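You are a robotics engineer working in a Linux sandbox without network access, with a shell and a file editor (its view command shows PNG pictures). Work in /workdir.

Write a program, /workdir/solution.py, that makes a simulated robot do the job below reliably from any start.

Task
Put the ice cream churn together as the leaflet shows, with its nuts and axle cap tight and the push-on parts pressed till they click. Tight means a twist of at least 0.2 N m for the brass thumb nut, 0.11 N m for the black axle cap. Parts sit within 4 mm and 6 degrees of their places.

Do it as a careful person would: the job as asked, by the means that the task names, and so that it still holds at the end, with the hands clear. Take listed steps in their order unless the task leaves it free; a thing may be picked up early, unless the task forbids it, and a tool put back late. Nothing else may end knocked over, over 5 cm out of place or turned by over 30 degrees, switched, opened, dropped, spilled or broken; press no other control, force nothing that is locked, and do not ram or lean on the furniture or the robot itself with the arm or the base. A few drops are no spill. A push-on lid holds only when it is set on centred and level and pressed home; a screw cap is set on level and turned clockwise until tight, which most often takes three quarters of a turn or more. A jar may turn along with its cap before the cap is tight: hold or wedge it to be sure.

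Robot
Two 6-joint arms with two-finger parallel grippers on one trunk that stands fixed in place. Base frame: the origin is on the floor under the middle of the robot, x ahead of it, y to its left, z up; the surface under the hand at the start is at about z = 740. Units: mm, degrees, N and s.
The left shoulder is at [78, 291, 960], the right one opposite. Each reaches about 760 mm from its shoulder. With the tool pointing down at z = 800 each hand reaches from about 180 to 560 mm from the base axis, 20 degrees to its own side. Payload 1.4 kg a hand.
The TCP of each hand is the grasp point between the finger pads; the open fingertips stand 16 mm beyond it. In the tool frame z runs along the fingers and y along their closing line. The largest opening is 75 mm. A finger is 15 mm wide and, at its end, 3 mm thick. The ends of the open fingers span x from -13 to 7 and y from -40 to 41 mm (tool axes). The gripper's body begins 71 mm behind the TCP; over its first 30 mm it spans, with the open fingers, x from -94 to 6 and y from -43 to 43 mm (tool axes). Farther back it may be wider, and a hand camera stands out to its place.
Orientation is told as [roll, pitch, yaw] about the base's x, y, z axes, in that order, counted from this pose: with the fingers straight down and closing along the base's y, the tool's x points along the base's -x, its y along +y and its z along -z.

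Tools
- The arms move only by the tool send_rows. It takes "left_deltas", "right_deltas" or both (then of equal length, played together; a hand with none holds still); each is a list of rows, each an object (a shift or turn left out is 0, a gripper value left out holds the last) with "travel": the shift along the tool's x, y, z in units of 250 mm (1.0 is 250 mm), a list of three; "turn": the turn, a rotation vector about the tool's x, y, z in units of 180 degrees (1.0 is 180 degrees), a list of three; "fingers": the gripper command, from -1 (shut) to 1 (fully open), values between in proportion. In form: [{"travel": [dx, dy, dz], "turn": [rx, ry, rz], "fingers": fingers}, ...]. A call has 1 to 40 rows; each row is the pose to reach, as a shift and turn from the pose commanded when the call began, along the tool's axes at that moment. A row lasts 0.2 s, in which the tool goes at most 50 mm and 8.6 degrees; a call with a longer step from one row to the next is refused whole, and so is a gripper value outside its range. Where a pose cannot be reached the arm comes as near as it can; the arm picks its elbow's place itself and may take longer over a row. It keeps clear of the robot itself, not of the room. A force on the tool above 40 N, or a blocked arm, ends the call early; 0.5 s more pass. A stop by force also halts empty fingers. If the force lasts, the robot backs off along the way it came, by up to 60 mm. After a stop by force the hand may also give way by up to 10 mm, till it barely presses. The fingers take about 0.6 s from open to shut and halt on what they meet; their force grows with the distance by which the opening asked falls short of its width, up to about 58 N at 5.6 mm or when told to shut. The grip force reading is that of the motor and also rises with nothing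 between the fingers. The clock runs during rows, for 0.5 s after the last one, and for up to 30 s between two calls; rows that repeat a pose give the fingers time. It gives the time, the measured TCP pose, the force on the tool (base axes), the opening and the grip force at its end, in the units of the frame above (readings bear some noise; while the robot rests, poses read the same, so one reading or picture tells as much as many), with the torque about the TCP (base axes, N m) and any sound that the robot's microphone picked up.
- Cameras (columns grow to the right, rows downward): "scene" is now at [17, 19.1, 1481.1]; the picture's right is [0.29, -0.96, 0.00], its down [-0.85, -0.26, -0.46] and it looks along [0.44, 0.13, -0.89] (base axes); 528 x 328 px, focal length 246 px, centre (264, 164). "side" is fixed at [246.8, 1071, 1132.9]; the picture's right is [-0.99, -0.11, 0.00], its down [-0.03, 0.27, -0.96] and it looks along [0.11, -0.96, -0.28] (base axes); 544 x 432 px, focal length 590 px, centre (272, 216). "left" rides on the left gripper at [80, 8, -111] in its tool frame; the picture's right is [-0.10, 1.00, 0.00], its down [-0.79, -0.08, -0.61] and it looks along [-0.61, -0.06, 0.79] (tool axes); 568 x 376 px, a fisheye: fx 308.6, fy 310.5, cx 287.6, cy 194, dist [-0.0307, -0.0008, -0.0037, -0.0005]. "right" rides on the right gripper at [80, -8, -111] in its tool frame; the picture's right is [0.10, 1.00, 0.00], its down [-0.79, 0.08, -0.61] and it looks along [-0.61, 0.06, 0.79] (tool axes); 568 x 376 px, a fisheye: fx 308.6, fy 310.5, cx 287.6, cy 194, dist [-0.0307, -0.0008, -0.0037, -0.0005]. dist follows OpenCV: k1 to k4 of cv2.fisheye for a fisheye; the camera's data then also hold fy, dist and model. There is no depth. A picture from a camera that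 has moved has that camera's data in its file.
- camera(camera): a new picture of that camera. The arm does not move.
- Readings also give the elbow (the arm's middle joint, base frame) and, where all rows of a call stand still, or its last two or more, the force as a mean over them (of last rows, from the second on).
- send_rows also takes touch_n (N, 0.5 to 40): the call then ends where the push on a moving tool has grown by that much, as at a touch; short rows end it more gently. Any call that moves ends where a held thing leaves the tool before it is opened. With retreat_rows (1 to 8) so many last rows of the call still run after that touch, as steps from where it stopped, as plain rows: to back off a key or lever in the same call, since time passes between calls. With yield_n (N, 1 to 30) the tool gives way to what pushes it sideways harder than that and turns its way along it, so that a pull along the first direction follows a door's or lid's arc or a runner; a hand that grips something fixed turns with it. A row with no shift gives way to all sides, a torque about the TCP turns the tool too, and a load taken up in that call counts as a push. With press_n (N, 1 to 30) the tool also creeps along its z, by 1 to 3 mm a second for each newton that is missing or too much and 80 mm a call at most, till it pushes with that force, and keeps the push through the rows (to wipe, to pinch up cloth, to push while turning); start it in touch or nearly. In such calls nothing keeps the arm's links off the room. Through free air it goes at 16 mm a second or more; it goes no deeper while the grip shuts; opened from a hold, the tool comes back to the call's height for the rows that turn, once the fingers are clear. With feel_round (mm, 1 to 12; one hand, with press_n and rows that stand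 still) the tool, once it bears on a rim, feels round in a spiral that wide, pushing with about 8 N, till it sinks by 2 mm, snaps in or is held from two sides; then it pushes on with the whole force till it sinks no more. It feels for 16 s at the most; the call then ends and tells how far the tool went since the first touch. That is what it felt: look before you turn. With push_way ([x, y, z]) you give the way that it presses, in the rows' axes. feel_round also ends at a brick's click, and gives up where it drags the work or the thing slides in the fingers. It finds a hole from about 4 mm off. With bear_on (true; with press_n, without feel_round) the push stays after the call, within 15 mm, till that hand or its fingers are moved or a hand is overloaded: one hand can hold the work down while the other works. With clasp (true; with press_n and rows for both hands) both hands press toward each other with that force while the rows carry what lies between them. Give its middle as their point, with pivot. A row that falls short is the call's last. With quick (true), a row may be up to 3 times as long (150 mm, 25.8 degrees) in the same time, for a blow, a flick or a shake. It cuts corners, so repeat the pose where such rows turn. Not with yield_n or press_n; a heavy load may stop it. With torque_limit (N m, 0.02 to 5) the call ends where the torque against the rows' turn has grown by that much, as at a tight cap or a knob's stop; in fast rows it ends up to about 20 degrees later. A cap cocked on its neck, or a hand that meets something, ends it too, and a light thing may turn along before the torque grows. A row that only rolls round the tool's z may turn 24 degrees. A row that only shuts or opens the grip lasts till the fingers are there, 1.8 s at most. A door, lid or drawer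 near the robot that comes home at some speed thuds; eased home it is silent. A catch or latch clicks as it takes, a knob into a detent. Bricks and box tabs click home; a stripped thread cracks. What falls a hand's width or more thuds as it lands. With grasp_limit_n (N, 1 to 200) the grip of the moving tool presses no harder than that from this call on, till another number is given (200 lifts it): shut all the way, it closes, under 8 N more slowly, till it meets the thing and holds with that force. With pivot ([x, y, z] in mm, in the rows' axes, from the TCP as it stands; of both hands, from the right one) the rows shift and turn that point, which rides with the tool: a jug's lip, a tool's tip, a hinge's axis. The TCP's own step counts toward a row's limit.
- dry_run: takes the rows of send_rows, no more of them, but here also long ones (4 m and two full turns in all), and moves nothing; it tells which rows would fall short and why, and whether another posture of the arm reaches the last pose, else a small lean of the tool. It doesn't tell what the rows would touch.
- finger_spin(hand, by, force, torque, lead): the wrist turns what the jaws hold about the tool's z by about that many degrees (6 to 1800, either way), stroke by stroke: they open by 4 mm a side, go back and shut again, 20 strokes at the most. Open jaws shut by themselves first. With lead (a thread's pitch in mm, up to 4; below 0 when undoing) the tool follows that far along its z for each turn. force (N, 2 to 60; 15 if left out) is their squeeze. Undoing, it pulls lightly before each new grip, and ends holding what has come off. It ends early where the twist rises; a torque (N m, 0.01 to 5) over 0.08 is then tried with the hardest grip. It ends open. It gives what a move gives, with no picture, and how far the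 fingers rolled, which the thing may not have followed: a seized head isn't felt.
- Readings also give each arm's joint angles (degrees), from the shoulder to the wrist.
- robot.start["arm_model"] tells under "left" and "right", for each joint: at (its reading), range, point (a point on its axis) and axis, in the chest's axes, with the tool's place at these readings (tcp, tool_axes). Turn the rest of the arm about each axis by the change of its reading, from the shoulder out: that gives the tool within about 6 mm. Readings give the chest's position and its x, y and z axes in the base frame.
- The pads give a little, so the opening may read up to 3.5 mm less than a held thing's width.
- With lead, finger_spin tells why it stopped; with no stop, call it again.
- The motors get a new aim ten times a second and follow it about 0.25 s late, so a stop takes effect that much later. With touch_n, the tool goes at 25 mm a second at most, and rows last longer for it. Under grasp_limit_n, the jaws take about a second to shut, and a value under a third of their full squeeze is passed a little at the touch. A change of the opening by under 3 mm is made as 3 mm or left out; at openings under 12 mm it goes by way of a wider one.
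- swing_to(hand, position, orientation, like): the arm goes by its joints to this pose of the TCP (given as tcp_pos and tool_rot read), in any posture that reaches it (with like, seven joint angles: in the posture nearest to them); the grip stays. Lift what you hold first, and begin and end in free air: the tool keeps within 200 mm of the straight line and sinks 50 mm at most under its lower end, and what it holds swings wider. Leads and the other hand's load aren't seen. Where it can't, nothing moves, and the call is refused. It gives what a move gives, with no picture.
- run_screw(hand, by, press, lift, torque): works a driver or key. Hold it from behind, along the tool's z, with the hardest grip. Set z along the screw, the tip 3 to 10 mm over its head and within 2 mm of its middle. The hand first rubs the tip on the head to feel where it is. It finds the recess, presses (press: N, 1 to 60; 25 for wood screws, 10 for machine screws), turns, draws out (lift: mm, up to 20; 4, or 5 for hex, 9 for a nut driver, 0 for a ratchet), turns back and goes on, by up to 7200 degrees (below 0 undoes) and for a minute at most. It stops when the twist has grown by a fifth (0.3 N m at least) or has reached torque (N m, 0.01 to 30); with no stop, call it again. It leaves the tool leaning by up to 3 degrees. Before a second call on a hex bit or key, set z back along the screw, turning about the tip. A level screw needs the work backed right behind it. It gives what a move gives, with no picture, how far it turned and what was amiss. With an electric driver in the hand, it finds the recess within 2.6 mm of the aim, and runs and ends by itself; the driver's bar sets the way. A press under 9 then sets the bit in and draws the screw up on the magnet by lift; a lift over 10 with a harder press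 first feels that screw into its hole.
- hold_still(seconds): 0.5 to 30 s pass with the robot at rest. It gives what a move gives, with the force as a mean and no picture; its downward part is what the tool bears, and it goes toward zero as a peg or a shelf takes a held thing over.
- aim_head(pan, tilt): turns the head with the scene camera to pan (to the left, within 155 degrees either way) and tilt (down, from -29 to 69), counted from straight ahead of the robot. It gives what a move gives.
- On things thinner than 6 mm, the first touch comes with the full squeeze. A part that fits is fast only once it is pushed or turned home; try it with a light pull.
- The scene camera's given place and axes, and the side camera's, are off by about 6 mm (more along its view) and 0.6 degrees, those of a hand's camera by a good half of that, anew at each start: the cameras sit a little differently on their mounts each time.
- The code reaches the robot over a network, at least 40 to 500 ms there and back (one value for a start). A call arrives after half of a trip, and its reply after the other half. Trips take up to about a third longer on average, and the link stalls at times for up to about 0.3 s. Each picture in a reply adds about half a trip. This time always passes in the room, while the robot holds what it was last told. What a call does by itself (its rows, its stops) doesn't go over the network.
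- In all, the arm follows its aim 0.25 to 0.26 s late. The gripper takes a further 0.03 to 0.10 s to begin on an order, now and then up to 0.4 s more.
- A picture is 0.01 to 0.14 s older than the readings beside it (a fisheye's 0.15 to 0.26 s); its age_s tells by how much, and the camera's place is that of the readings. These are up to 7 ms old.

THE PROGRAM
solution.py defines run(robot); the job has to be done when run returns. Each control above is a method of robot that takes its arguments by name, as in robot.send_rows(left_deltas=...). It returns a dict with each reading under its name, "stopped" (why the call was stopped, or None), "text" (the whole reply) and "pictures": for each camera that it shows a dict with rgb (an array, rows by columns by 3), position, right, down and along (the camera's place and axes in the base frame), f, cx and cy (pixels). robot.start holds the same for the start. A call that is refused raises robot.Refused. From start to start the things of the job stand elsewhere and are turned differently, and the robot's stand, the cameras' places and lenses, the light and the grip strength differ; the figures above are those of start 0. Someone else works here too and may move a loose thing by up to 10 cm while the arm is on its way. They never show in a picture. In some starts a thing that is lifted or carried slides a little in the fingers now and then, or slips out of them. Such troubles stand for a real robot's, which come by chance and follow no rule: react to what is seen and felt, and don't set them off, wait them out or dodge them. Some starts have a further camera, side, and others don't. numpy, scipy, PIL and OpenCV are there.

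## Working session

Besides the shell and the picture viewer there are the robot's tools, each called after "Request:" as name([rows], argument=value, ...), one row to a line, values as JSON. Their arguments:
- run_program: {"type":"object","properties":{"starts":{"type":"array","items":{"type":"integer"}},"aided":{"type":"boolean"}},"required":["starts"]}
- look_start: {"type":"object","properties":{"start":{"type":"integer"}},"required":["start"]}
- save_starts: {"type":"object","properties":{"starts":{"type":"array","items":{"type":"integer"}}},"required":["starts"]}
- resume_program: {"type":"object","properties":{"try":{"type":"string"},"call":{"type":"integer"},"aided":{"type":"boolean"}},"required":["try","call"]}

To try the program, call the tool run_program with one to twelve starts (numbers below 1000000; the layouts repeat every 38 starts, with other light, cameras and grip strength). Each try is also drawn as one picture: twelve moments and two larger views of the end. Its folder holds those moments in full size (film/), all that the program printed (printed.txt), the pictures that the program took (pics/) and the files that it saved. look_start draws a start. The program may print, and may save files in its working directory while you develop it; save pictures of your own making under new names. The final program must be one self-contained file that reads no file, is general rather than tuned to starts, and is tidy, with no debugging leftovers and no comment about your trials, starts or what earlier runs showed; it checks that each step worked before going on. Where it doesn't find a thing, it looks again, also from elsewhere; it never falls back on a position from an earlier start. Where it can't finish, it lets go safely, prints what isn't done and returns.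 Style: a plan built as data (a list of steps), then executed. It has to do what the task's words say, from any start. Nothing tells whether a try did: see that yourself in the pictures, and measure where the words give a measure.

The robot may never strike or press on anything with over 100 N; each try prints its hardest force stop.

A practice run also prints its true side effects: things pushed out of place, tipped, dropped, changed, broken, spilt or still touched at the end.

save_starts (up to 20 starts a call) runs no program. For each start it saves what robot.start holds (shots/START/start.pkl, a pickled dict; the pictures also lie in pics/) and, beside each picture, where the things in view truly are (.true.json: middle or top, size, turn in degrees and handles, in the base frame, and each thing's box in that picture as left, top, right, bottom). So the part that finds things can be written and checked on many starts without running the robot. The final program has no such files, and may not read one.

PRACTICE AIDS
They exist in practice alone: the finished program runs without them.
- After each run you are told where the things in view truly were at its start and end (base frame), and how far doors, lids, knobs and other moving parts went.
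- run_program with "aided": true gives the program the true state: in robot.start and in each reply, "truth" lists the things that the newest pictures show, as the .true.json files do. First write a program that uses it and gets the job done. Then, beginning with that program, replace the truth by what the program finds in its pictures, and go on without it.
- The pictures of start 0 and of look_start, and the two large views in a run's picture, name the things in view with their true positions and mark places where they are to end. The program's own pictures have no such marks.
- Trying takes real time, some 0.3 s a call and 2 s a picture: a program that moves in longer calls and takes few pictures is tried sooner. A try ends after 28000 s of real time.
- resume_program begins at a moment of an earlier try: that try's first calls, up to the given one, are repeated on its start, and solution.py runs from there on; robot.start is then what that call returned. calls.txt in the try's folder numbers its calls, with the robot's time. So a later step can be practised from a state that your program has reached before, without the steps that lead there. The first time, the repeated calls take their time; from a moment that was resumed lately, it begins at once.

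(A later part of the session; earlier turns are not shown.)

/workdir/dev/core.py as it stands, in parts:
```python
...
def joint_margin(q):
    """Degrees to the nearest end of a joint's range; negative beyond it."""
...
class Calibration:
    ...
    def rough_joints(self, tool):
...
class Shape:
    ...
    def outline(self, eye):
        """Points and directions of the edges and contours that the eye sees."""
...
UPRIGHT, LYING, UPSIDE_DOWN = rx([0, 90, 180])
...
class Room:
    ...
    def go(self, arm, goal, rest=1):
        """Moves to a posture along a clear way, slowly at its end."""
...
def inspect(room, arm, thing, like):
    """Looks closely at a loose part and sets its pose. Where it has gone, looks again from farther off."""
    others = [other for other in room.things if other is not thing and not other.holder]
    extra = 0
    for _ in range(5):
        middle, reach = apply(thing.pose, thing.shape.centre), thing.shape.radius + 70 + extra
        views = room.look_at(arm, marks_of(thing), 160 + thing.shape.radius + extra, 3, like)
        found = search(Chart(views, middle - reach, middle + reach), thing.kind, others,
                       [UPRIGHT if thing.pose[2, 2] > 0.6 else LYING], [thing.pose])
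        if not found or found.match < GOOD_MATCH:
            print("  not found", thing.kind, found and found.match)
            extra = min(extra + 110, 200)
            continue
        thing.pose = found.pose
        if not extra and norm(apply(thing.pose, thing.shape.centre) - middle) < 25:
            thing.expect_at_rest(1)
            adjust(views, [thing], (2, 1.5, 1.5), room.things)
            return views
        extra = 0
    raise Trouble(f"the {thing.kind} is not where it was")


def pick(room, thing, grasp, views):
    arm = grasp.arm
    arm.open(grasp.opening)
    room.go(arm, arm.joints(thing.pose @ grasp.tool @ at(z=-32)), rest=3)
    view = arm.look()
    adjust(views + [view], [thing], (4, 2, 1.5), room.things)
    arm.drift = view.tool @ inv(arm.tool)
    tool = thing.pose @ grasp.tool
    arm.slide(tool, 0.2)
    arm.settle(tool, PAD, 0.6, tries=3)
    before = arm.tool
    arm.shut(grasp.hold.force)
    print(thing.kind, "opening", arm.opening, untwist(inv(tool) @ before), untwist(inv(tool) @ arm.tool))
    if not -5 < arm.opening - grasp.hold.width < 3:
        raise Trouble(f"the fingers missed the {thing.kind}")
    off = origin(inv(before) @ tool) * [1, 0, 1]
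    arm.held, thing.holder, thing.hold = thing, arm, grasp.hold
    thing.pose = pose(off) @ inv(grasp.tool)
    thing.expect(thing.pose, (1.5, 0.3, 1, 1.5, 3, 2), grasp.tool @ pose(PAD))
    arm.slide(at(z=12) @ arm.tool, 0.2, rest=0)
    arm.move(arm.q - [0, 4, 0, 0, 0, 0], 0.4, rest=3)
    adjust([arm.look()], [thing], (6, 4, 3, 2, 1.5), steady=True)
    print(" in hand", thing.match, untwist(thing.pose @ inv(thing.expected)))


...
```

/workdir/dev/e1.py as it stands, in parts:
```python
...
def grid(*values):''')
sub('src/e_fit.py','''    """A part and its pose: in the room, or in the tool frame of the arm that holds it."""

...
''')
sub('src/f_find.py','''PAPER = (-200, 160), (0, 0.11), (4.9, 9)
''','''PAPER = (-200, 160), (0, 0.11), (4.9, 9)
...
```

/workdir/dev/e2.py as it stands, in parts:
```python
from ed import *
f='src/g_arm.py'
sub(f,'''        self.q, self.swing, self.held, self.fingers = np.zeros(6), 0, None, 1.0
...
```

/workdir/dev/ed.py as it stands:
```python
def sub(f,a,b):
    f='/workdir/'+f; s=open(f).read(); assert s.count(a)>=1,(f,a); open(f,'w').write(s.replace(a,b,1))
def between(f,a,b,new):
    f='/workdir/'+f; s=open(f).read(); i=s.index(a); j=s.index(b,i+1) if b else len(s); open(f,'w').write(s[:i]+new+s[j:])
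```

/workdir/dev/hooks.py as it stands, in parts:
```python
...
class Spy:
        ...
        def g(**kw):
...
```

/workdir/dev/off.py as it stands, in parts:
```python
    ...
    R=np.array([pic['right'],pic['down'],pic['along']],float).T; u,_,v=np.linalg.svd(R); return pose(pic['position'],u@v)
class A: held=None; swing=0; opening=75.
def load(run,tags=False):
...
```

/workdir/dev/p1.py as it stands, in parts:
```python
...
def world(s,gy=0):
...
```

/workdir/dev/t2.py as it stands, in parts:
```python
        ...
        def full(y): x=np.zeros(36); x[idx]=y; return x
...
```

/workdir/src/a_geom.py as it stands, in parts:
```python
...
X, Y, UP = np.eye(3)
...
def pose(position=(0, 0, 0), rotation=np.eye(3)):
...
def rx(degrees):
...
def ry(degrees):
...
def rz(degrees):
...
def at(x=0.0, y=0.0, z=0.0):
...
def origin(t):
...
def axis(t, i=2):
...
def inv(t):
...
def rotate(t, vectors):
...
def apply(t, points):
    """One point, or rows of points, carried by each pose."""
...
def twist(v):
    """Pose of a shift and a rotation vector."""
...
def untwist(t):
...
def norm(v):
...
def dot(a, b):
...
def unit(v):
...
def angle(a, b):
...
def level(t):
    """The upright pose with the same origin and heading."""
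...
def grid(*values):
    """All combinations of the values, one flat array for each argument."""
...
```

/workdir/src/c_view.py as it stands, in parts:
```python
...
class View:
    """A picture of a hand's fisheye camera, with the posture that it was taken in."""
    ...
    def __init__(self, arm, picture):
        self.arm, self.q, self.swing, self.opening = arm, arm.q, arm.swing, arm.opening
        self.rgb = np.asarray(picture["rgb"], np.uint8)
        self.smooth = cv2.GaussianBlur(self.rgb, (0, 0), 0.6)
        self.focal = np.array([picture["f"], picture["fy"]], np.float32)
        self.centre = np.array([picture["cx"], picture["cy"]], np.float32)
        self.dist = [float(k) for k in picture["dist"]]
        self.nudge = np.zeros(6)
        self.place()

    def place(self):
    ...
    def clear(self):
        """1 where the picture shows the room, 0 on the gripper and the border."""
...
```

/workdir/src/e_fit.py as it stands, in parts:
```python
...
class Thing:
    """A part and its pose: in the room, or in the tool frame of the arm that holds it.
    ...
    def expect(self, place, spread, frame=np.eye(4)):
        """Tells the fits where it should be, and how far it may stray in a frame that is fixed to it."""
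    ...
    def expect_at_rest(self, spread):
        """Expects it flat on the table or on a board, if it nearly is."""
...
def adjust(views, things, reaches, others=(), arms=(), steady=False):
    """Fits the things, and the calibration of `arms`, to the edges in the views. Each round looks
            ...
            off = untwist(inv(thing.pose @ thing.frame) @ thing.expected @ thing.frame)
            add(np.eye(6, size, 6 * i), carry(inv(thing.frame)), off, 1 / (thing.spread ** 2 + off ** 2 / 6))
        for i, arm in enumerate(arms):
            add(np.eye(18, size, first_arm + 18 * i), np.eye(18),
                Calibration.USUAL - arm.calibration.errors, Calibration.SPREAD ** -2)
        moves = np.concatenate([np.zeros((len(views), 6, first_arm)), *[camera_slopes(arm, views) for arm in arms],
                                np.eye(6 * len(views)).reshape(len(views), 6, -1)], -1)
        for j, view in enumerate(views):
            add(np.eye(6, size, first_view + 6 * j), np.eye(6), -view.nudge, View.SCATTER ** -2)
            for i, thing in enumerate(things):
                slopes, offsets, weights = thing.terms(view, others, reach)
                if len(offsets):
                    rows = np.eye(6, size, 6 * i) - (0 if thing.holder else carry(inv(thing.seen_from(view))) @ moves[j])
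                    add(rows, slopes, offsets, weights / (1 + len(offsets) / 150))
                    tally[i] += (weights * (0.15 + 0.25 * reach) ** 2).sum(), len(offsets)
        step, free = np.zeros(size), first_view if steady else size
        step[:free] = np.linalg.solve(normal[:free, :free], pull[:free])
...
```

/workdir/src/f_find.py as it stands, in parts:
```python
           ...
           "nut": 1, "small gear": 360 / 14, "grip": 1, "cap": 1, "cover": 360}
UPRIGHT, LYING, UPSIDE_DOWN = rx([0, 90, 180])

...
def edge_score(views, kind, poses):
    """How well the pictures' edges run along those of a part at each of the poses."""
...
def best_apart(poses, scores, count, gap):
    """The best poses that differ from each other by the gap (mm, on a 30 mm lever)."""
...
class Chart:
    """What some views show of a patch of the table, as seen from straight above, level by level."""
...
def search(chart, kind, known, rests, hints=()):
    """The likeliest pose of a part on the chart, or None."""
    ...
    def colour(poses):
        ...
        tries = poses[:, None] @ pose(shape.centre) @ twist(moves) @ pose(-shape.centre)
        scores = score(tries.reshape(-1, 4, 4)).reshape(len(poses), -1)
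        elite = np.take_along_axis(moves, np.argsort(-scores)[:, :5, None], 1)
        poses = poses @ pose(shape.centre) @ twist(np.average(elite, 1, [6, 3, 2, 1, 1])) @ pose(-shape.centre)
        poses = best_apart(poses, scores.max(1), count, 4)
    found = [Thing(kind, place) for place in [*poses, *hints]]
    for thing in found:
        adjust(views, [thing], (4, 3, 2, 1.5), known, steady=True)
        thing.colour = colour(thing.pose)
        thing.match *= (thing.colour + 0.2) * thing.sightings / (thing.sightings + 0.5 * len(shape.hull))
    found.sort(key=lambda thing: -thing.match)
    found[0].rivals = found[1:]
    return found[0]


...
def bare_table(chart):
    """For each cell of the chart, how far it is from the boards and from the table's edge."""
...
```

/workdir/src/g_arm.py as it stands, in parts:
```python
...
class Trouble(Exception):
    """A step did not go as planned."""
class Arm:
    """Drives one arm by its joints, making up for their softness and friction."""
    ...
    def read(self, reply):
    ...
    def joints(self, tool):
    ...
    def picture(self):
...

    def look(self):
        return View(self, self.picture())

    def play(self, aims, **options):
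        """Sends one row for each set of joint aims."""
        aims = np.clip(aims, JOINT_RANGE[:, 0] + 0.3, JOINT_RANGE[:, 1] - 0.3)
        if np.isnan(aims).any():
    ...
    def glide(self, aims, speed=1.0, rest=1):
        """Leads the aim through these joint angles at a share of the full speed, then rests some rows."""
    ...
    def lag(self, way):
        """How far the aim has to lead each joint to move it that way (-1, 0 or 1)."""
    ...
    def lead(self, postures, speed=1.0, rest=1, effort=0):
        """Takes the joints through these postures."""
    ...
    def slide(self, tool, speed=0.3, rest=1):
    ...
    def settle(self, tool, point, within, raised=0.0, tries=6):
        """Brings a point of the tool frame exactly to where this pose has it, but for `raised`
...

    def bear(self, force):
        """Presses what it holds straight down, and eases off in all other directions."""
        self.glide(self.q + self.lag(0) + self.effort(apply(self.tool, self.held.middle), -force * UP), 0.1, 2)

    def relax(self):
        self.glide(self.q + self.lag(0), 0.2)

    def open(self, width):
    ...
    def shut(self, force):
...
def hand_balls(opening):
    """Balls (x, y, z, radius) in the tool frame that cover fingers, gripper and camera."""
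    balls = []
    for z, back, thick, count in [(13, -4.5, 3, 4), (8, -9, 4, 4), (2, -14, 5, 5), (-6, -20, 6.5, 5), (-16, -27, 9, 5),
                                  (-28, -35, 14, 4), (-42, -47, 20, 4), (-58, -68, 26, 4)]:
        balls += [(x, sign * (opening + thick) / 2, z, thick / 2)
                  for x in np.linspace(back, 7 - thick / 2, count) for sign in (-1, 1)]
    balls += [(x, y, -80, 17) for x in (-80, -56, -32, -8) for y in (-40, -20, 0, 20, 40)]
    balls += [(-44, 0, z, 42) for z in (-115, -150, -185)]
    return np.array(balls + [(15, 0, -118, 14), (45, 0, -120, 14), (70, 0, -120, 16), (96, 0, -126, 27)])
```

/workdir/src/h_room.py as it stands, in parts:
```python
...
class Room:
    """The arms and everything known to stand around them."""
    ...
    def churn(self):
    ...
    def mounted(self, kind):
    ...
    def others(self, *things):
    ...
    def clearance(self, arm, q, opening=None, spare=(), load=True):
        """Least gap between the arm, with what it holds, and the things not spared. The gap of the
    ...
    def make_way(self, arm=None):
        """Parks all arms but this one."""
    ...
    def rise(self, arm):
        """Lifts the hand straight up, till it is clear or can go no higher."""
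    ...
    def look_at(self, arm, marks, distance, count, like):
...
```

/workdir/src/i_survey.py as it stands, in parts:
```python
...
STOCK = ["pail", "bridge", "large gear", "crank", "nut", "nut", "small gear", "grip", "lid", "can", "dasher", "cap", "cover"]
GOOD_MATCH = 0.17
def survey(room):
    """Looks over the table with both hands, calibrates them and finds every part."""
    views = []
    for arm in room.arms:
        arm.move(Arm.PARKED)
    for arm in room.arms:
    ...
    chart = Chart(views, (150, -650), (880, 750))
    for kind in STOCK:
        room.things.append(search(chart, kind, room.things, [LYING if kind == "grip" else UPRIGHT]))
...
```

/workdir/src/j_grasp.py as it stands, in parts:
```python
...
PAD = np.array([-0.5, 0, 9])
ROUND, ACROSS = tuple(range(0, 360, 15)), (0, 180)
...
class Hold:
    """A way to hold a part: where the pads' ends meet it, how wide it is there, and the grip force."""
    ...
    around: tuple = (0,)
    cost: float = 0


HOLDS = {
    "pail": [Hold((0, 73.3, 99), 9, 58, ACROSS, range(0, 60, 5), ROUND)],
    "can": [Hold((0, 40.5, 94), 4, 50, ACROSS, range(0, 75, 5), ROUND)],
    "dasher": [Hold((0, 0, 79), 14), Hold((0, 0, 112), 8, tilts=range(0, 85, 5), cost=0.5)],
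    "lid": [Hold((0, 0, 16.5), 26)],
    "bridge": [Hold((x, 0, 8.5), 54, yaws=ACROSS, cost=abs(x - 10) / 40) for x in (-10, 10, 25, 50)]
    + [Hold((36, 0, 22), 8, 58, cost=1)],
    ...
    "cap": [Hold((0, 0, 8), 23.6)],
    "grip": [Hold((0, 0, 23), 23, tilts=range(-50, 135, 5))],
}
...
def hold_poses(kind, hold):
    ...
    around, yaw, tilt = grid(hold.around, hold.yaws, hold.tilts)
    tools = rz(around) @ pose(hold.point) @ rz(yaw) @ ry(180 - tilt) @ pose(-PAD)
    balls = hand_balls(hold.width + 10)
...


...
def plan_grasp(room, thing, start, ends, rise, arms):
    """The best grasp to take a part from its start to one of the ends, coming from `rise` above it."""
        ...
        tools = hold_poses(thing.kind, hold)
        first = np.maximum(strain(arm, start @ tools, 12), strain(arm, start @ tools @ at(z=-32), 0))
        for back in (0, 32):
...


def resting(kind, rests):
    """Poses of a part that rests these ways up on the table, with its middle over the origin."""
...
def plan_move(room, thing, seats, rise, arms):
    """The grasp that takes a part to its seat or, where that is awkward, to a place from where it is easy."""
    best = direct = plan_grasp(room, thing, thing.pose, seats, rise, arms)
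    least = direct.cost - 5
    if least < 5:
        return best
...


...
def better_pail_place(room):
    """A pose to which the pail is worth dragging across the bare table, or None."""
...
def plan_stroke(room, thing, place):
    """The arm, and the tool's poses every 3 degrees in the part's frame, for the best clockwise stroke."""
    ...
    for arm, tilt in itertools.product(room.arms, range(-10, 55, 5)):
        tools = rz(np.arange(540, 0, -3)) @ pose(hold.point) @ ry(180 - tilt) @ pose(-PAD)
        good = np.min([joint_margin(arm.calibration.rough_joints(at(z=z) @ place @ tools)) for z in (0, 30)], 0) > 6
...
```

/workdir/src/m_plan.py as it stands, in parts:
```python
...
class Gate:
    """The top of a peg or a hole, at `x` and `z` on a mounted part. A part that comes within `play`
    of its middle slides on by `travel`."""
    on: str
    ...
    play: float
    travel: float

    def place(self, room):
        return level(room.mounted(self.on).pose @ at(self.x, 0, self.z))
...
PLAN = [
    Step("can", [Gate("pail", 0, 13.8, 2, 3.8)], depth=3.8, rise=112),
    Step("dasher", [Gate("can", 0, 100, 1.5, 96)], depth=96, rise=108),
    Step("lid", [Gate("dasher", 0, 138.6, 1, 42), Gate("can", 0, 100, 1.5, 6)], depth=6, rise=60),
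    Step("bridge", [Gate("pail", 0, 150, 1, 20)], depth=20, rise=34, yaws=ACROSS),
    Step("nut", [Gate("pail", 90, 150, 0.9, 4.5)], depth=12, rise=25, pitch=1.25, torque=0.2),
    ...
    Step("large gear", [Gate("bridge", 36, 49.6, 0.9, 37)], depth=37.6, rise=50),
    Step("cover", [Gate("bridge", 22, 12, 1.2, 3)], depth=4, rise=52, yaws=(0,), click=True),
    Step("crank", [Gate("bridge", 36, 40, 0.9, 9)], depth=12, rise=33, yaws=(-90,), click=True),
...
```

View /workdir/v/a.png

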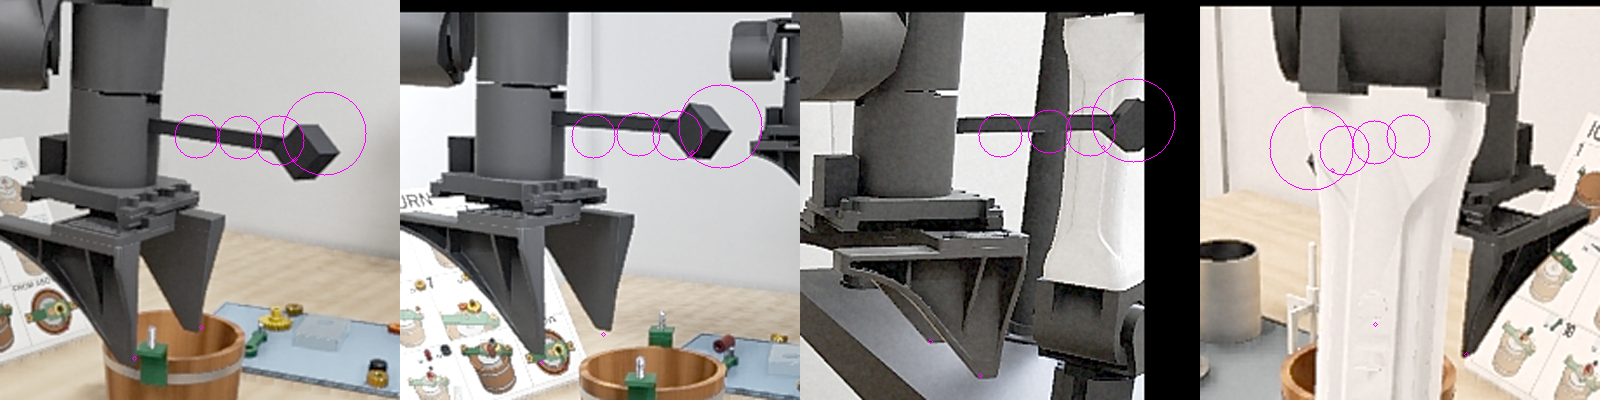

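```bash
cd /workdir && cat > dev/e3.py <<'E'
from ed import *
sub('src/g_arm.py','[(15, 0, -118, 14), (45, 0, -120, 14), (70, 0, -120, 16), (96, 0, -126, 27)]','[(x, 0, -122, 10) for x in (10, 35, 60)] + [(87, y, -120, 16) for y in (-9, 9)]')
f='src/j_grasp.py'
sub(f,'''    cost: float = 0

''','''    cost: float = 0
    roll: float = 0

    def tool(self, yaw, tilt):
        """The tool's pose in the part's frame. A tilted finger holds higher, since its corner dips."""
        return (pose(self.point) @ rx(self.roll) @ at(z=4 * abs(np.sin(np.radians(tilt))))
                @ rz(yaw) @ ry(180 - tilt) @ pose(-PAD))

''')
sub(f,'''    "grip": [Hold((0, 0, 23), 23, tilts=range(-50, 135, 5))],''','''    "grip": [Hold((0, 0, 20), 23, tilts=range(-90, 150, 5)), Hold((0, 0, 8), 22, tilts=range(30, 150, 5), cost=1),
             Hold((0, 0, 19), 38, 20, ACROSS, range(1), range(0, 360, 3), cost=4, roll=90)],''')
sub(f,'rz(around) @ pose(hold.point) @ rz(yaw) @ ry(180 - tilt) @ pose(-PAD)','rz(around) @ hold.tool(yaw, tilt)')
sub(f,'rz(np.arange(540, 0, -3)) @ pose(hold.point) @ ry(180 - tilt) @ pose(-PAD)','hold.tool(np.arange(540, 0, -3), tilt)')
sub(f,'first = np.maximum(strain','first = hold.cost + np.maximum(strain')
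sub(f,'''    least = direct.cost - 5
    if least < 5:''','''    least = direct.cost - 1
    if least < 6.5:''')
E
cd dev && python3 e3.py && cd .. && python3 dev/p1.py | sed -e 's/ daL[12][^ ]*//; s/ liL[12][^ ]*//; s/ brL[12][^ ]*//; s/ caL[12]\/[0-9]* / /; s/([lr]1[0-9\/]*)//g; s/ [a-z][a-z][LR][1-4]\/[0-9]*//g' | sort -n
```

```text
0: [drag 178/30 c1 L307 R466] grR3>L5/45 4s
1: [drag 85/0 c1 L396 R431] grR6/50 2s
2: [drag 92/60 c1 L368 R488] grR2>R6/45 5s
3: [drag 143/0 c1 L447 R431] grR5/40 2s
4: [drag 92/45 c1 L441 R565] smR5/30 crR3>R4/30 grR6/40 2s
5: [drag 92/0 c1 L388 R436] grR6>R5/45 5s
6: [drag 100/0 c1 L386 R432] grL6/45 2s
7: [drag 78/-30 c1 L301 R500] grR2>R6/55 5s
8: [drag 122/30 c1 L424 R475] caL6/50 grR7>R5/45 4s
9: [drag 170/0 c1 L434 R458] grR5/40 2s
10: [drag 41/60 c2 L467 R510] [drag 80/-0 c1 L403 R452] grR3>R5/45 5s
11: grR5/45 2s
12: [drag 165/0 c2 L428 R429] grR3>R7/60 4s
13: [drag 161/-60 c1 L349 R511] grR5/40 2s
14: [drag 130/30 c1 L327 R516] grL6/45 2s
15: [drag 208/-60 c1 L402 R510] caL7/55 coR2>R3/25 crL6/40 gr=FAIL 5s
16: [drag 130/0 c1 L469 R448] grR2>R6/45 6s
17: [drag 117/0 c1 L432 R460] grR2>R6/45 6s
18: [drag 202/0 c2 L438 R444] grR2>R6/45 5s
19: [drag 98/0 c1 L424 R439] grR2>R5/45 5s
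20: [drag 135/0 c1 L412 R440] grR2>R5/45 5s
21: [drag 162/0 c1 L365 R471] grR6>R6/45 6s
22: [drag 122/0 c1 L430 R430] grR6>R5/45 6s
23: [drag 160/0 c2 L431 R502] crR5/15 grR2>R6/45 6s
24: [drag 108/0 c1 L359 R447] grL6/45 2s
25: [drag 136/-60 c1 L367 R503] grL5/40 2s
26: [drag 112/0 c1 L331 R447] grL5/45 2s
27: [drag 165/0 c2 L464 R444] daL8>L2/15 grR3>R6/45 5s
28: [drag 158/0 c1 L302 R535] grR5>L5/45 5s
29: coR5/20 grR2>R6/45 5s
30: [drag 192/-15 c1 L273 R538] grL1>L5/45 6s
31: [drag 133/0 c2 L458 R464] grR7>R6/45 5s
32: [drag 127/-45 c1 L353 R487] grR7>R6/45 5s
33: [drag 104/30 c1 L375 R483] coR2>R2/20 grR3>L6/45 6s
34: [drag 180/0 c2 L445 R446] gr=FAIL 5s
35: [drag 153/0 c1 L431 R424] grR5/40 2s
36: [drag 204/-60 c2 L400 R492] grR7>R6/45 4s
37: [drag 100/60 c1 L392 R537] crR2>R3/20 gr=FAIL 5s
```

```bash
cd /workdir && cat > dev/p2.py <<'E'
__name__='x'
exec(open('/workdir/dev/p1.py').read())
room=world(34); arm=room.arms[1]
for yaw in (0,20,45):
  o=''
  for t in (40,45,48,50,52,55):
    r=np.arange(600,740,1.); T=at(60+r,-300,752)@rz(yaw)@ry(180-t)@pose(-PAD); q=arm.calibration.rough_joints(T); ok=joint_margin(q)>2
    o+=f" {t}:{r[ok].max():.0f}/{room.clearance(arm,q[ok][-1],39,(*room.things,'table')):.1f}"
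  print(yaw,o,q[ok][-1])
for s in (4,8,15,31,34,36,37):
    room=world(s); g=[t for t in room.things if t.kind=='grip'][0]; c=g.middle; room.things=[t for t in room.things if t.kind in('grip','leaflet')]; o=''
    for y in range(0,360,15):
        g.pose=pose(c)@rz(y)@LYING@rz(y*7)@pose(-g.shape.centre); p=plan_grasp(room,g,g.pose,at(-250,-100)@g.pose[None],15,room.arms); o+=f' {p.cost:.0f}'+('e' if p.hold and p.hold.roll else '')
    print(s,c,norm(c[:2]-[60,-300]).round(),o)
E
python3 dev/p2.py; python3 dev/p1.py 4
```

```text
0  40:660/5.1 45:679/4.9 48:690/4.9 50:696/-0.1 52:703/-5.5 55:712/-13.7 [ 0.   87.25 27.12 11.53 90.    0.  ]
20  40:652/5.1 45:670/4.9 48:680/4.9 50:687/-0.1 52:693/-5.5 55:702/-13.7 [ -3.94  87.26  26.5   14.61  70.62 -14.34]
45  40:621/5.1 45:634/4.9 48:642/4.9 50:647/-0.1 52:652/-5.5 55:659/-13.7 [ -8.33  85.69  27.12  27.69  49.03 -37.72]
4 [647.34  -9.63 759.  ] 655.0  4 4 4 4 5 5 5 5 5 5 5 5 5 4 4 4 5 5 5 5 5 4 5 5
8 [ 691.06 -112.5   751.  ] 658.0  10e 10e 10e 10e inf 7 6 6 6 7 inf 11e 10e 10e 10e 10e inf 7 6 5 6 6 inf 11e
15 [ 702.22 -129.55  751.  ] 664.0  10e 10e 10e 11e inf 8 6 6 6 8 inf 11e 10e 10e 10e 11e inf inf 6 6 6 inf inf 11e
31 [ 701.5  -146.06  751.  ] 660.0  10e 10e 10e 11e inf 7 6 6 6 7 inf 11e 10e 10e 10e 11e inf 6 6 5 6 7 inf 11e
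34 [ 734.47 -247.18  751.  ] 677.0  10e 10e inf inf inf 8 7 7 inf inf inf inf 11e 10e inf inf inf inf 6 6 inf inf inf inf
36 [ 690.76 -173.56  751.  ] 643.0  9e 9e 9e 10e 8 6 5 5 5 6 11e 10e 9e 9e 9e 10e 7 5 5 5 5 6 11e 10e
37 [693.51 -64.89 752.  ] 676.0  11e 10e 10e inf inf inf 8 7 7 inf inf inf 11e 10e 10e 12e inf inf inf 6 6 inf inf inf
4: [drag 92/45 c1 L441 R565] caL3/30 daL10>L2/15 liL2/15 brL2/10 nuL4/35(l141/20) nuL2/5(l180/0) smR5/30 laL3/25 coR3/30 crR3>R4/30 caL2/20(l156/10) grR6/40 4s
```

```bash
cd /workdir && cat > dev/e4.py <<'E'
from ed import *
f='src/g_arm.py'
between(f,'    def bear(','    def relax','''    def bear(self, force):
        """Presses what it holds straight down, and eases off in all other directions."""
        effort = self.effort(apply(self.tool, self.held.middle if self.held.kind == "bridge" else origin(self.held.pose)), -force * UP)
        self.glide(self.q + self.lag(np.clip(2 * effort, -1, 1)) + effort, 0.1, 2)

''')
sub(f,'self.held.middle if self.held.kind == "bridge" else origin(self.held.pose)','origin(self.held.pose)')
sub(f,'''    def look(self):
        return View(self, self.picture())
''','''    def look(self):
        return View(self, self.picture())

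    def steer_by(self, view):
        self.drift = view.tool @ inv(self.calibration.tool(view.q, view.swing))
''')
f='src/c_view.py'
sub(f,'''        self.nudge = np.zeros(6)
        self.place()
''','''        camera = arm.calibration.tool(self.q, self.swing) @ arm.calibration.mount
        self.nudge, self.scatter = untwist(inv(camera) @ arm.drift @ camera), self.SCATTER
        self.place()
''')
sub('src/e_fit.py','View.SCATTER ** -2','view.scatter ** -2')
sub('dev/off.py','class A: held=None;','class A: drift=np.eye(4); held=None;')
f='src/j_grasp.py'
sub(f,'''    def tool(self, yaw, tilt):''','''    def met(self, opening):
        return max(self.width - 4, self.width / 2) < opening < self.width + 3

    def tool(self, yaw, tilt):''')
sub('src/f_find.py','''    found.sort(key=lambda thing: -thing.match)
    found[0].rivals = found[1:]
    return found[0]
''','''    return max(found, key=lambda thing: thing.match)
''')
sub('src/f_find.py','''        thing.colour = colour(thing.pose)
        thing.match *= (thing.colour + 0.2)''','''        thing.match *= (colour(thing.pose) + 0.2)''')
sub('src/i_survey.py','''    for kind in STOCK:''','''    room.spots, room.bare = chart.spots, bare_table(chart)
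    for kind in STOCK:''')
E
cd dev && python3 e4.py && cd .. && cat > src/k_handle.py <<'E'


# ---------------------------------------------------------------- picking up and putting down

FIXED = (0.01,) * 6
SEATED = (2, 2, 1, 0.3, 0.3, 2)
IN_HAND = (1.5, 0.3, 1.5, 1.5, 3, 2)


def marks_of(thing):
    points = thing.shape.outline(thing.shape.centre + 300 * thing.pose[2, :3] + 1)[0]
    return apply(thing.pose, points[::len(points) // 20 + 1])


def seek_out(room, arm, thing, like):
    """Finds a part, or the churn, near where it was last seen, and returns close views of it.
    Where it has gone, looks again from farther off."""
    group, extra = room.churn if thing.mounted else [thing], 0
    for _ in range(5):
        middle, reach = thing.middle, thing.shape.radius + 70 + extra
        views = room.look_at(arm, marks_of(thing), 150 + thing.shape.radius + extra, 3, like)
        rests = RESTS if extra and not thing.mounted else RESTS[[round(angle(axis(thing.pose), UP) / 90)]]
        found = search(Chart(views, middle - reach, middle + reach), thing.kind, room.others(*group), rests, [thing.pose])
        if not found or found.match < GOOD_MATCH:
            if extra > 150:
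                break
            extra += 100
            continue
        if thing.mounted and dot(axis(found.pose, 0), axis(thing.pose, 0)) < 0:
            found.pose = found.pose @ rz(180)
        shift = found.pose @ inv(thing.pose)
        for member in group:
            member.pose = shift @ member.pose
        if not extra and norm(thing.middle - middle) < 25:
            return views
        extra = 0
    raise Trouble(f"the {thing.kind} is not where it was")


def inspect(room, arm, thing, like):
    views = seek_out(room, arm, thing, like)
    thing.expect_at_rest(1)
    adjust(views, [thing], (2, 1.5, 1.5), room.things)
    return views


def inspect_churn(room, arm):
    views = seek_out(room, arm, room.mounted("pail"), arm.q)
    for thing in room.churn:
        thing.expect(level(thing.pose), SEATED)
    adjust(views, room.churn, (4, 3, 2, 1.5), room.things)
    return views


def take_hold(room, thing, grasp, views):
    """Brings the open fingers to a part, with a last look from close by, and shuts them on it."""
    arm, group = grasp.arm, room.churn if thing.mounted else [thing]
    arm.open(grasp.hold.width + 16)
    room.go(arm, arm.joints(thing.pose @ grasp.tool @ at(z=-32)), rest=3)
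    view, match = arm.look(), thing.match
    adjust(views + [view], group, (4, 2, 1.5), room.things)
    check = Thing(thing.kind, thing.pose)
    adjust([view], [check], (1.5,), room.others(thing), steady=True)
    if check.sightings > 30 and check.match < 0.4 * match:
        raise Trouble(f"the {thing.kind} has moved")
    arm.steer_by(view)
    tool = thing.pose @ grasp.tool
    arm.slide(tool, 0.2)
    arm.settle(tool, PAD, 0.6, tries=3)
    if norm(apply(arm.tool, PAD) - apply(tool, PAD)) > 4.5:
        raise Trouble(f"the fingers did not get to the {thing.kind}")
    arm.shut(grasp.hold.force)
    if not grasp.hold.met(arm.opening):
        raise Trouble(f"the fingers missed the {thing.kind}")


def pick(room, thing, grasp, views):
    arm = grasp.arm
    take_hold(room, thing, grasp, views)
    off = (apply(inv(arm.tool) @ thing.pose @ grasp.tool, PAD) - PAD) * [1, 0, 1]
    arm.held, thing.holder, thing.hold, thing.farther = thing, arm, grasp.hold, 0
    thing.pose = pose(off) @ inv(grasp.tool)
    thing.expect(thing.pose, IN_HAND, grasp.tool @ pose(PAD))
    middle = thing.middle
    adjust([arm.look()], [thing], (6, 4, 3, 2, 1.5), steady=True)
    ray = unit(thing.middle - origin(arm.calibration.mount))
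    thing.farther = np.clip(dot(thing.middle - middle, ray), -3.5, 3.5)
    thing.pose = pose(-thing.farther * ray) @ thing.pose
    thing.expect(thing.pose, IN_HAND, thing.frame)
    room.rise(arm)


def follow(room, thing, view):
    """Measures a held part again, since it may have slid in the fingers."""
    if not thing.hold.met(view.opening):
        raise Trouble(f"the {thing.kind} has slipped")
    match, start = thing.match, thing.pose
    adjust([view], [thing], (3, 2, 1.5), room.things, steady=True)
    if thing.match < 0.75 * match:
        x, z, tilt = grid(np.arange(-12, 13, 1.5), np.arange(-12, 13, 1.5), range(-30, 31, 4))
        poses = pose(PAD) @ at(x, 0, z) @ ry(tilt) @ pose(-PAD) @ start
        found = [(1.15 * thing.match, thing.pose)]
        for thing.pose in best_apart(poses, edge_score([view], thing.kind, view.tool @ poses), 5, 2):
            adjust([view], [thing], (4, 3, 2, 1.5), room.things, steady=True)
            found.append((thing.match, thing.pose))
        thing.match, thing.pose = max(found, key=lambda pair: pair[0])


def release(room, arm):
    """Eases off, opens the fingers and lifts them clear."""
    arm.relax()
    if thing := arm.held:
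        thing.pose, thing.holder, arm.held = arm.tool @ thing.pose, None, None
    arm.open(arm.opening + 12)
    room.rise(arm)


def easiest(room, arm, ends, rise):
    """Which of the ends the held part is best taken to."""
    tools = ends @ inv(arm.held.pose)
    gaps = room.clearance(arm, arm.calibration.rough_joints(tools), arm.opening + 8, ["table"], load=False)
    margin = np.minimum(*[joint_margin(arm.calibration.rough_joints(at(z=z) @ tools)) for z in (0, rise)])
    merit = np.minimum(margin, 3 * (gaps + 2))
    if merit.max() <= 0:
        raise Trouble(f"the {arm.held.kind} sits badly in the fingers")
    return merit.argmax()


def put_down(room, arm, ends):
    """Sets the held part on the table."""
    thing = arm.held
    end = ends[easiest(room, arm, ends, 15)]
    room.go(arm, arm.joints(at(z=22) @ end @ inv(thing.pose)), rest=3)
    follow(room, thing, arm.look())
    arm.slide(end @ inv(thing.pose), 0.1)
    arm.bear(1.5)
    release(room, arm)


def fetch(room, thing, step):
    """Takes a part in a grasp that can set it on its seat, by way of the table if need be."""
    seats = step.seats(room)
    for _ in range(4):
        grasp = plan_move(room, thing, seats, step.rise, room.arms)
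        arm = grasp.arm or min(room.arms, key=lambda arm: norm(arm.base - thing.middle[:2]))
        room.make_way(arm)
        arm.open(Arm.WIDEST)
        views = inspect(room, arm, thing, arm.joints(thing.pose @ grasp.tool) if grasp.arm else arm.q)
        grasp = plan_move(room, thing, seats, step.rise, [arm])
        if grasp.arm:
            pick(room, thing, grasp, views)
            if grasp.ends is seats:
                return
            put_down(room, arm, grasp.ends)
    raise Trouble(f"no hand can take the {thing.kind} to its place")


def draw_near(room):
    """Drags the pail to where the hands can work on it, if it stands badly."""
    pail, goal = room.mounted("pail"), better_pail_place(room)
    if goal is None or not (arm := plan_grasp(room, pail, pail.pose, goal[None], 20, room.arms).arm):
        return
    room.make_way(arm)
    start, views = pail.middle, inspect_churn(room, arm)
    grasp = plan_grasp(room, pail, pail.pose, goal[None], 20, [arm])
    if norm(pail.middle - start) > 10 or not grasp.arm:
        raise Trouble("the pail has moved")
    take_hold(room, pail, grasp, views)
    tool = inv(pail.pose) @ arm.tool
    goal[2, 3] = pail.pose[2, 3]
    arm.lead(arm.joints(pail.pose @ twist(np.linspace(0, untwist(inv(pail.pose) @ goal), 12)[1:]) @ tool), 0.12)
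    for _ in range(4):
        if norm(origin(arm.tool @ inv(tool)) - origin(goal)) > 10:
            arm.glide(arm.aim + 0.6 * (arm.joints(goal @ tool) - arm.q), 0.1)
    shift = level(arm.tool @ inv(tool)) @ inv(level(pail.pose))
    shift[2, 3] = 0
    for thing in room.churn:
        thing.pose = shift @ thing.pose
    release(room, arm)
    inspect_churn(room, arm)
E
cat > src/l_mount.py <<'E'


# ---------------------------------------------------------------- putting parts together

def align(room, arm, step, reaches=(3, 2, 1.5)):
    """Measures in a new picture where the hand stands to the churn. Tells whether the churn was there."""
    kinds = {"pail", "bridge", *(gate.on for gate in step.gates)}
    guides = [thing for thing in room.churn if thing.kind in kinds]
    view = arm.look()
    view.scatter = 3 * View.SCATTER
    if arm.held:
        follow(room, arm.held, view)
    for thing in guides:
        thing.expect(thing.pose, FIXED)
    adjust([view], guides, reaches, room.things)
    if np.average([t.match for t in guides], weights=[t.sightings + 1 for t in guides]) < 0.2:
        raise Trouble("the churn is not where it was")
    arm.steer_by(view)


def bell(off, spread):
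    return np.exp(-0.5 * (off / spread) ** 2)


class Fitting:
    """Guides a held part onto the churn."""

    HOVER = 6.0

    def __init__(self, room, arm, step):
        self.room, self.arm, self.step, self.part = room, arm, step, arm.held
        self.choose_yaw()

    def choose_yaw(self):
        self.yaw = rz(self.step.yaws[easiest(self.room, self.arm, self.step.seats(self.room), self.step.rise)])

    def tool(self, place, height=0.0):
        return place @ at(z=height) @ self.yaw @ inv(self.part.pose)

    def offset(self, place):
        """The part's x, y, z and yaw, counted from a place."""
        return untwist(inv(place) @ self.arm.tool @ self.part.pose @ inv(self.yaw))[[0, 1, 2, 5]]

    def approach(self):
        place = self.step.gates[-1].place(self.room)
        self.room.go(self.arm, self.arm.joints(self.tool(place, self.step.rise - self.step.depth)), rest=3)
        align(self.room, self.arm, self.step, (6, 4, 3, 2, 1.5))

    def lower(self, place, height):
        for _ in range(8):
            above = self.offset(place)[2]
            self.arm.slide(self.tool(place, max(height, above - 25)), 0.12)
            if above < height + 25:
                return
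        raise Trouble(f"the {self.part.kind} is stuck")

    def poke(self, place):
        """Lowers the part lightly at a place, by the shoulder alone, and measures where it gets to."""
        arm = self.arm
        shoulder = np.degrees(1 / (norm(origin(place)[:2] - arm.base) - 20))
        if (sunk := self.HOVER - self.offset(place)[2]) > 3:
            arm.relax()
            arm.lead(arm.q - sunk * shoulder * np.eye(6)[1], 0.1)
        arm.settle(self.tool(place), origin(self.part.pose), 0.4, self.HOVER * shoulder, tries=5)
        arm.lead(arm.q + (self.offset(place)[2] + 3.5) * shoulder * np.eye(6)[1], 0.04)
        arm.bear(2.5)
        align(self.room, arm, self.step)

    def seek(self, gate):
        """Pokes till the part sinks through the gate, and returns the place where it did. Each poke tells
        something of how far the measurements are out, which is most along the camera's ray."""
        place, rng = gate.place(self.room), self.room.rng
        ray = rotate(inv(place) @ self.arm.tool, unit(self.part.middle - origin(self.arm.calibration.mount)))
        errors = rng.standard_t(5, (4000, 4)) * [0.6, 0.6, 0.4, 0.25] + rng.standard_t(5, (4000, 1)) * [*ray, 0]
        belief = np.full(len(errors), 1 / len(errors))

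        def fits(off, blur):
            miss = np.hypot(norm(off[..., :2]), gate.lever * np.radians(off[..., 3]))
            return (1 + np.tanh((gate.play - miss) / blur)) / 2

        for count in range(25):
            aims = -errors[rng.choice(len(errors), 80, p=belief)]
            x, y, _, yaw = aims[(fits(aims[:, None] + errors, 0.8) @ belief).argmax()]
            if self.step.torque and not count:
                x += gate.play + 3  # A touch beside the hole gives the height of the peg's top.
            self.poke(place @ at(x, y) @ rz(yaw * bool(gate.lever)))
            off = self.offset(place)
            z, entered = off[2] + errors[:, 2], 0.01 + 0.8 * fits(off + errors, 0.6)
            inside = entered * bell(z - np.clip(z, -gate.travel, -min(gate.travel, 4)), 0.6)
            outside = (1 - entered) * np.maximum(bell(z, 0.6), 0.05 * (z > 0))
            if belief @ inside > 30 * belief @ outside:
                return place @ at(*off[:2]) @ rz(off[3])
            belief *= inside + outside + 1e-4
            belief /= belief.sum()
        raise Trouble(f"the {self.part.kind} does not go on")

    def push_home(self, place, clicks):
        for force in range(4, 32 if self.step.click else 11, 3):
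            self.arm.bear(force)
            if self.step.click and self.arm.clicks > clicks:
                return
        if self.step.click:
            raise Trouble(f"the {self.part.kind} did not click")
        self.arm.bear(2)
        align(self.room, self.arm, self.step, (4, 3, 2, 1.5))
        if self.offset(place)[2] + self.step.depth > 2.5:
            raise Trouble(f"the {self.part.kind} did not go home")

    def run(self):
        clicks = self.arm.clicks
        self.approach()
        for gate in self.step.gates:
            self.lower(gate.place(self.room), self.HOVER)
            place = self.seek(gate)
        if not self.step.torque:
            if self.offset(place)[2] + self.step.depth > 6:
                self.lower(place, 2 - self.step.depth)
            self.push_home(place, clicks)
        self.part.mounted = True
        release(self.room, self.arm)


def stroke(arm, place, tools, twists, torque):
    """Turns a gripped nut or cap through one stroke, in small steps once it takes up load.
    Adds to the twists that were felt. Returns the degrees turned and whether it is tight."""
    way, done = arm.joints(place @ tools), 0
    while done < len(way) - 1:
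        loaded = max(twists[-4:]) - np.median(twists) > 0.09
        ahead = min(done + (1 if loaded else 4), len(way) - 1)
        press = arm.effort(origin(place), -(7 if loaded else 3) * UP)
        arm.glide(way[ahead] + arm.lag(np.sign(way[ahead] - way[done])) + press, 0.6)
        twists.append(arm.reply[arm.name + "_moment"][2])
        done = ahead
        if min(twists[-2:]) - np.median(twists) > 1.3 * torque + 0.02:
            return 3 * done, True
    return 3 * done, False


def tighten(room, part, step):
    """Screws a nut or cap down, stroke by stroke, till it is tight."""
    seat, hold, twists = step.seats(room)[0], HOLDS[part.kind][0], [0.06] * 9
    arm, tools = plan_stroke(room, part, seat)
    room.make_way(arm)
    arm.open(hold.width + 12)
    room.go(arm, arm.joints(seat @ at(z=30) @ tools[0]), rest=3)
    height = part.pose[2, 3] - seat[2, 3]
    for _ in range(round(10 * 120 / len(tools))):
        align(room, arm, step, (5, 3, 2, 1.5))
        part.pose = seat @ at(z=max(height, 0))
        arm.slide(part.pose @ tools[0], 0.2)
        arm.settle(part.pose @ tools[0], PAD, 1, tries=2)
        arm.shut(hold.force)
        if not hold.met(arm.opening):
            raise Trouble(f"the fingers missed the {part.kind}")
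        turned, tight = stroke(arm, part.pose, tools, twists, step.torque)
        height -= step.pitch * turned / 360
        if tight:
            return release(room, arm)
        arm.relax()
        arm.open(hold.width + 12)
        arm.lead(arm.joints(part.pose @ tools[::6][::-1]), rest=2)
    raise Trouble(f"the {part.kind} does not get tight")


def check_seat(room, part, step):
    """Looks the churn over and makes sure that the part sits where it should."""
    arm = max(room.arms, key=lambda arm: norm(arm.q - Arm.PARKED))
    arm.open(Arm.WIDEST)
    inspect_churn(room, arm)
    if norm(origin(part.pose) - origin(step.seats(room)[0])) > 3.5:
        raise Trouble(f"the {part.kind} is not on its seat")
E
cat > dev/e5.py <<'E'
from ed import *
f='src/m_plan.py'
sub(f,'''    of its middle slides on by `travel`."""''','''    of its middle slides on by `travel`. Where its yaw counts too, that acts on this `lever`."""''')
sub(f,'''    travel: float
''','''    travel: float
    lever: float = 0
''')
sub(f,'Gate("pail", 0, 150, 1, 20)','Gate("pail", 0, 150, 1, 20, lever=90)')
sub(f,'Gate("bridge", 22, 12, 1.2, 3)','Gate("bridge", 22, 12, 1.2, 3, lever=40)')
open('/workdir/'+f,'a').write('''ATTEMPTS = 6


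def recover(room):
    """After a trouble: lets go of all but a part that is still well held, lifts the hand and looks again."""
    for arm in room.arms:
        if norm(arm.q - Arm.PARKED) > 5:
            part = arm.held
            if part and not part.mounted and part.hold.met(arm.opening):
                arm.relax()
                room.rise(arm)
            else:
                release(room, arm)
                if part and not part.mounted:
                    part.pose = at(*part.middle[:2]) @ resting(part.kind, UPRIGHT)
            inspect_churn(room, arm)


def carry_out(room, step, part):
    if not part.mounted:
        if not part.holder:
            draw_near(room)
            fetch(room, part, step)
        Fitting(room, part.holder, step).run()
    if step.torque:
        tighten(room, part, step)
    check_seat(room, part, step)


def persist(room, step):
    """Carries a step out, recovering from troubles and trying again."""
    part = next(thing for thing in room.things if thing.kind == step.part and not thing.mounted)
    for attempt in range(ATTEMPTS):
        try:
            if attempt:
                recover(room)
            return carry_out(room, step, part)
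        except Trouble as trouble:
            print(f"{step.part}: {trouble}")
    raise Trouble(f"the {step.part} could not be fitted")


def run(robot):
    room, left = Room(robot), list(PLAN)
    try:
        survey(room)
        while left:
            persist(room, left[0])
            left.pop(0)
        print("The churn is put together.")
    except Trouble as trouble:
        print(f"Stopped: {trouble}. Not done: {', '.join(step.part for step in left)}.")
    room.make_way()
''')
sub('src/f_find.py','UPRIGHT, LYING, UPSIDE_DOWN = rx([0, 90, 180])','UPRIGHT, LYING, UPSIDE_DOWN = RESTS = rx([0, 90, 180])')
E
cd dev && python3 e5.py
```

```text
(no output)
```

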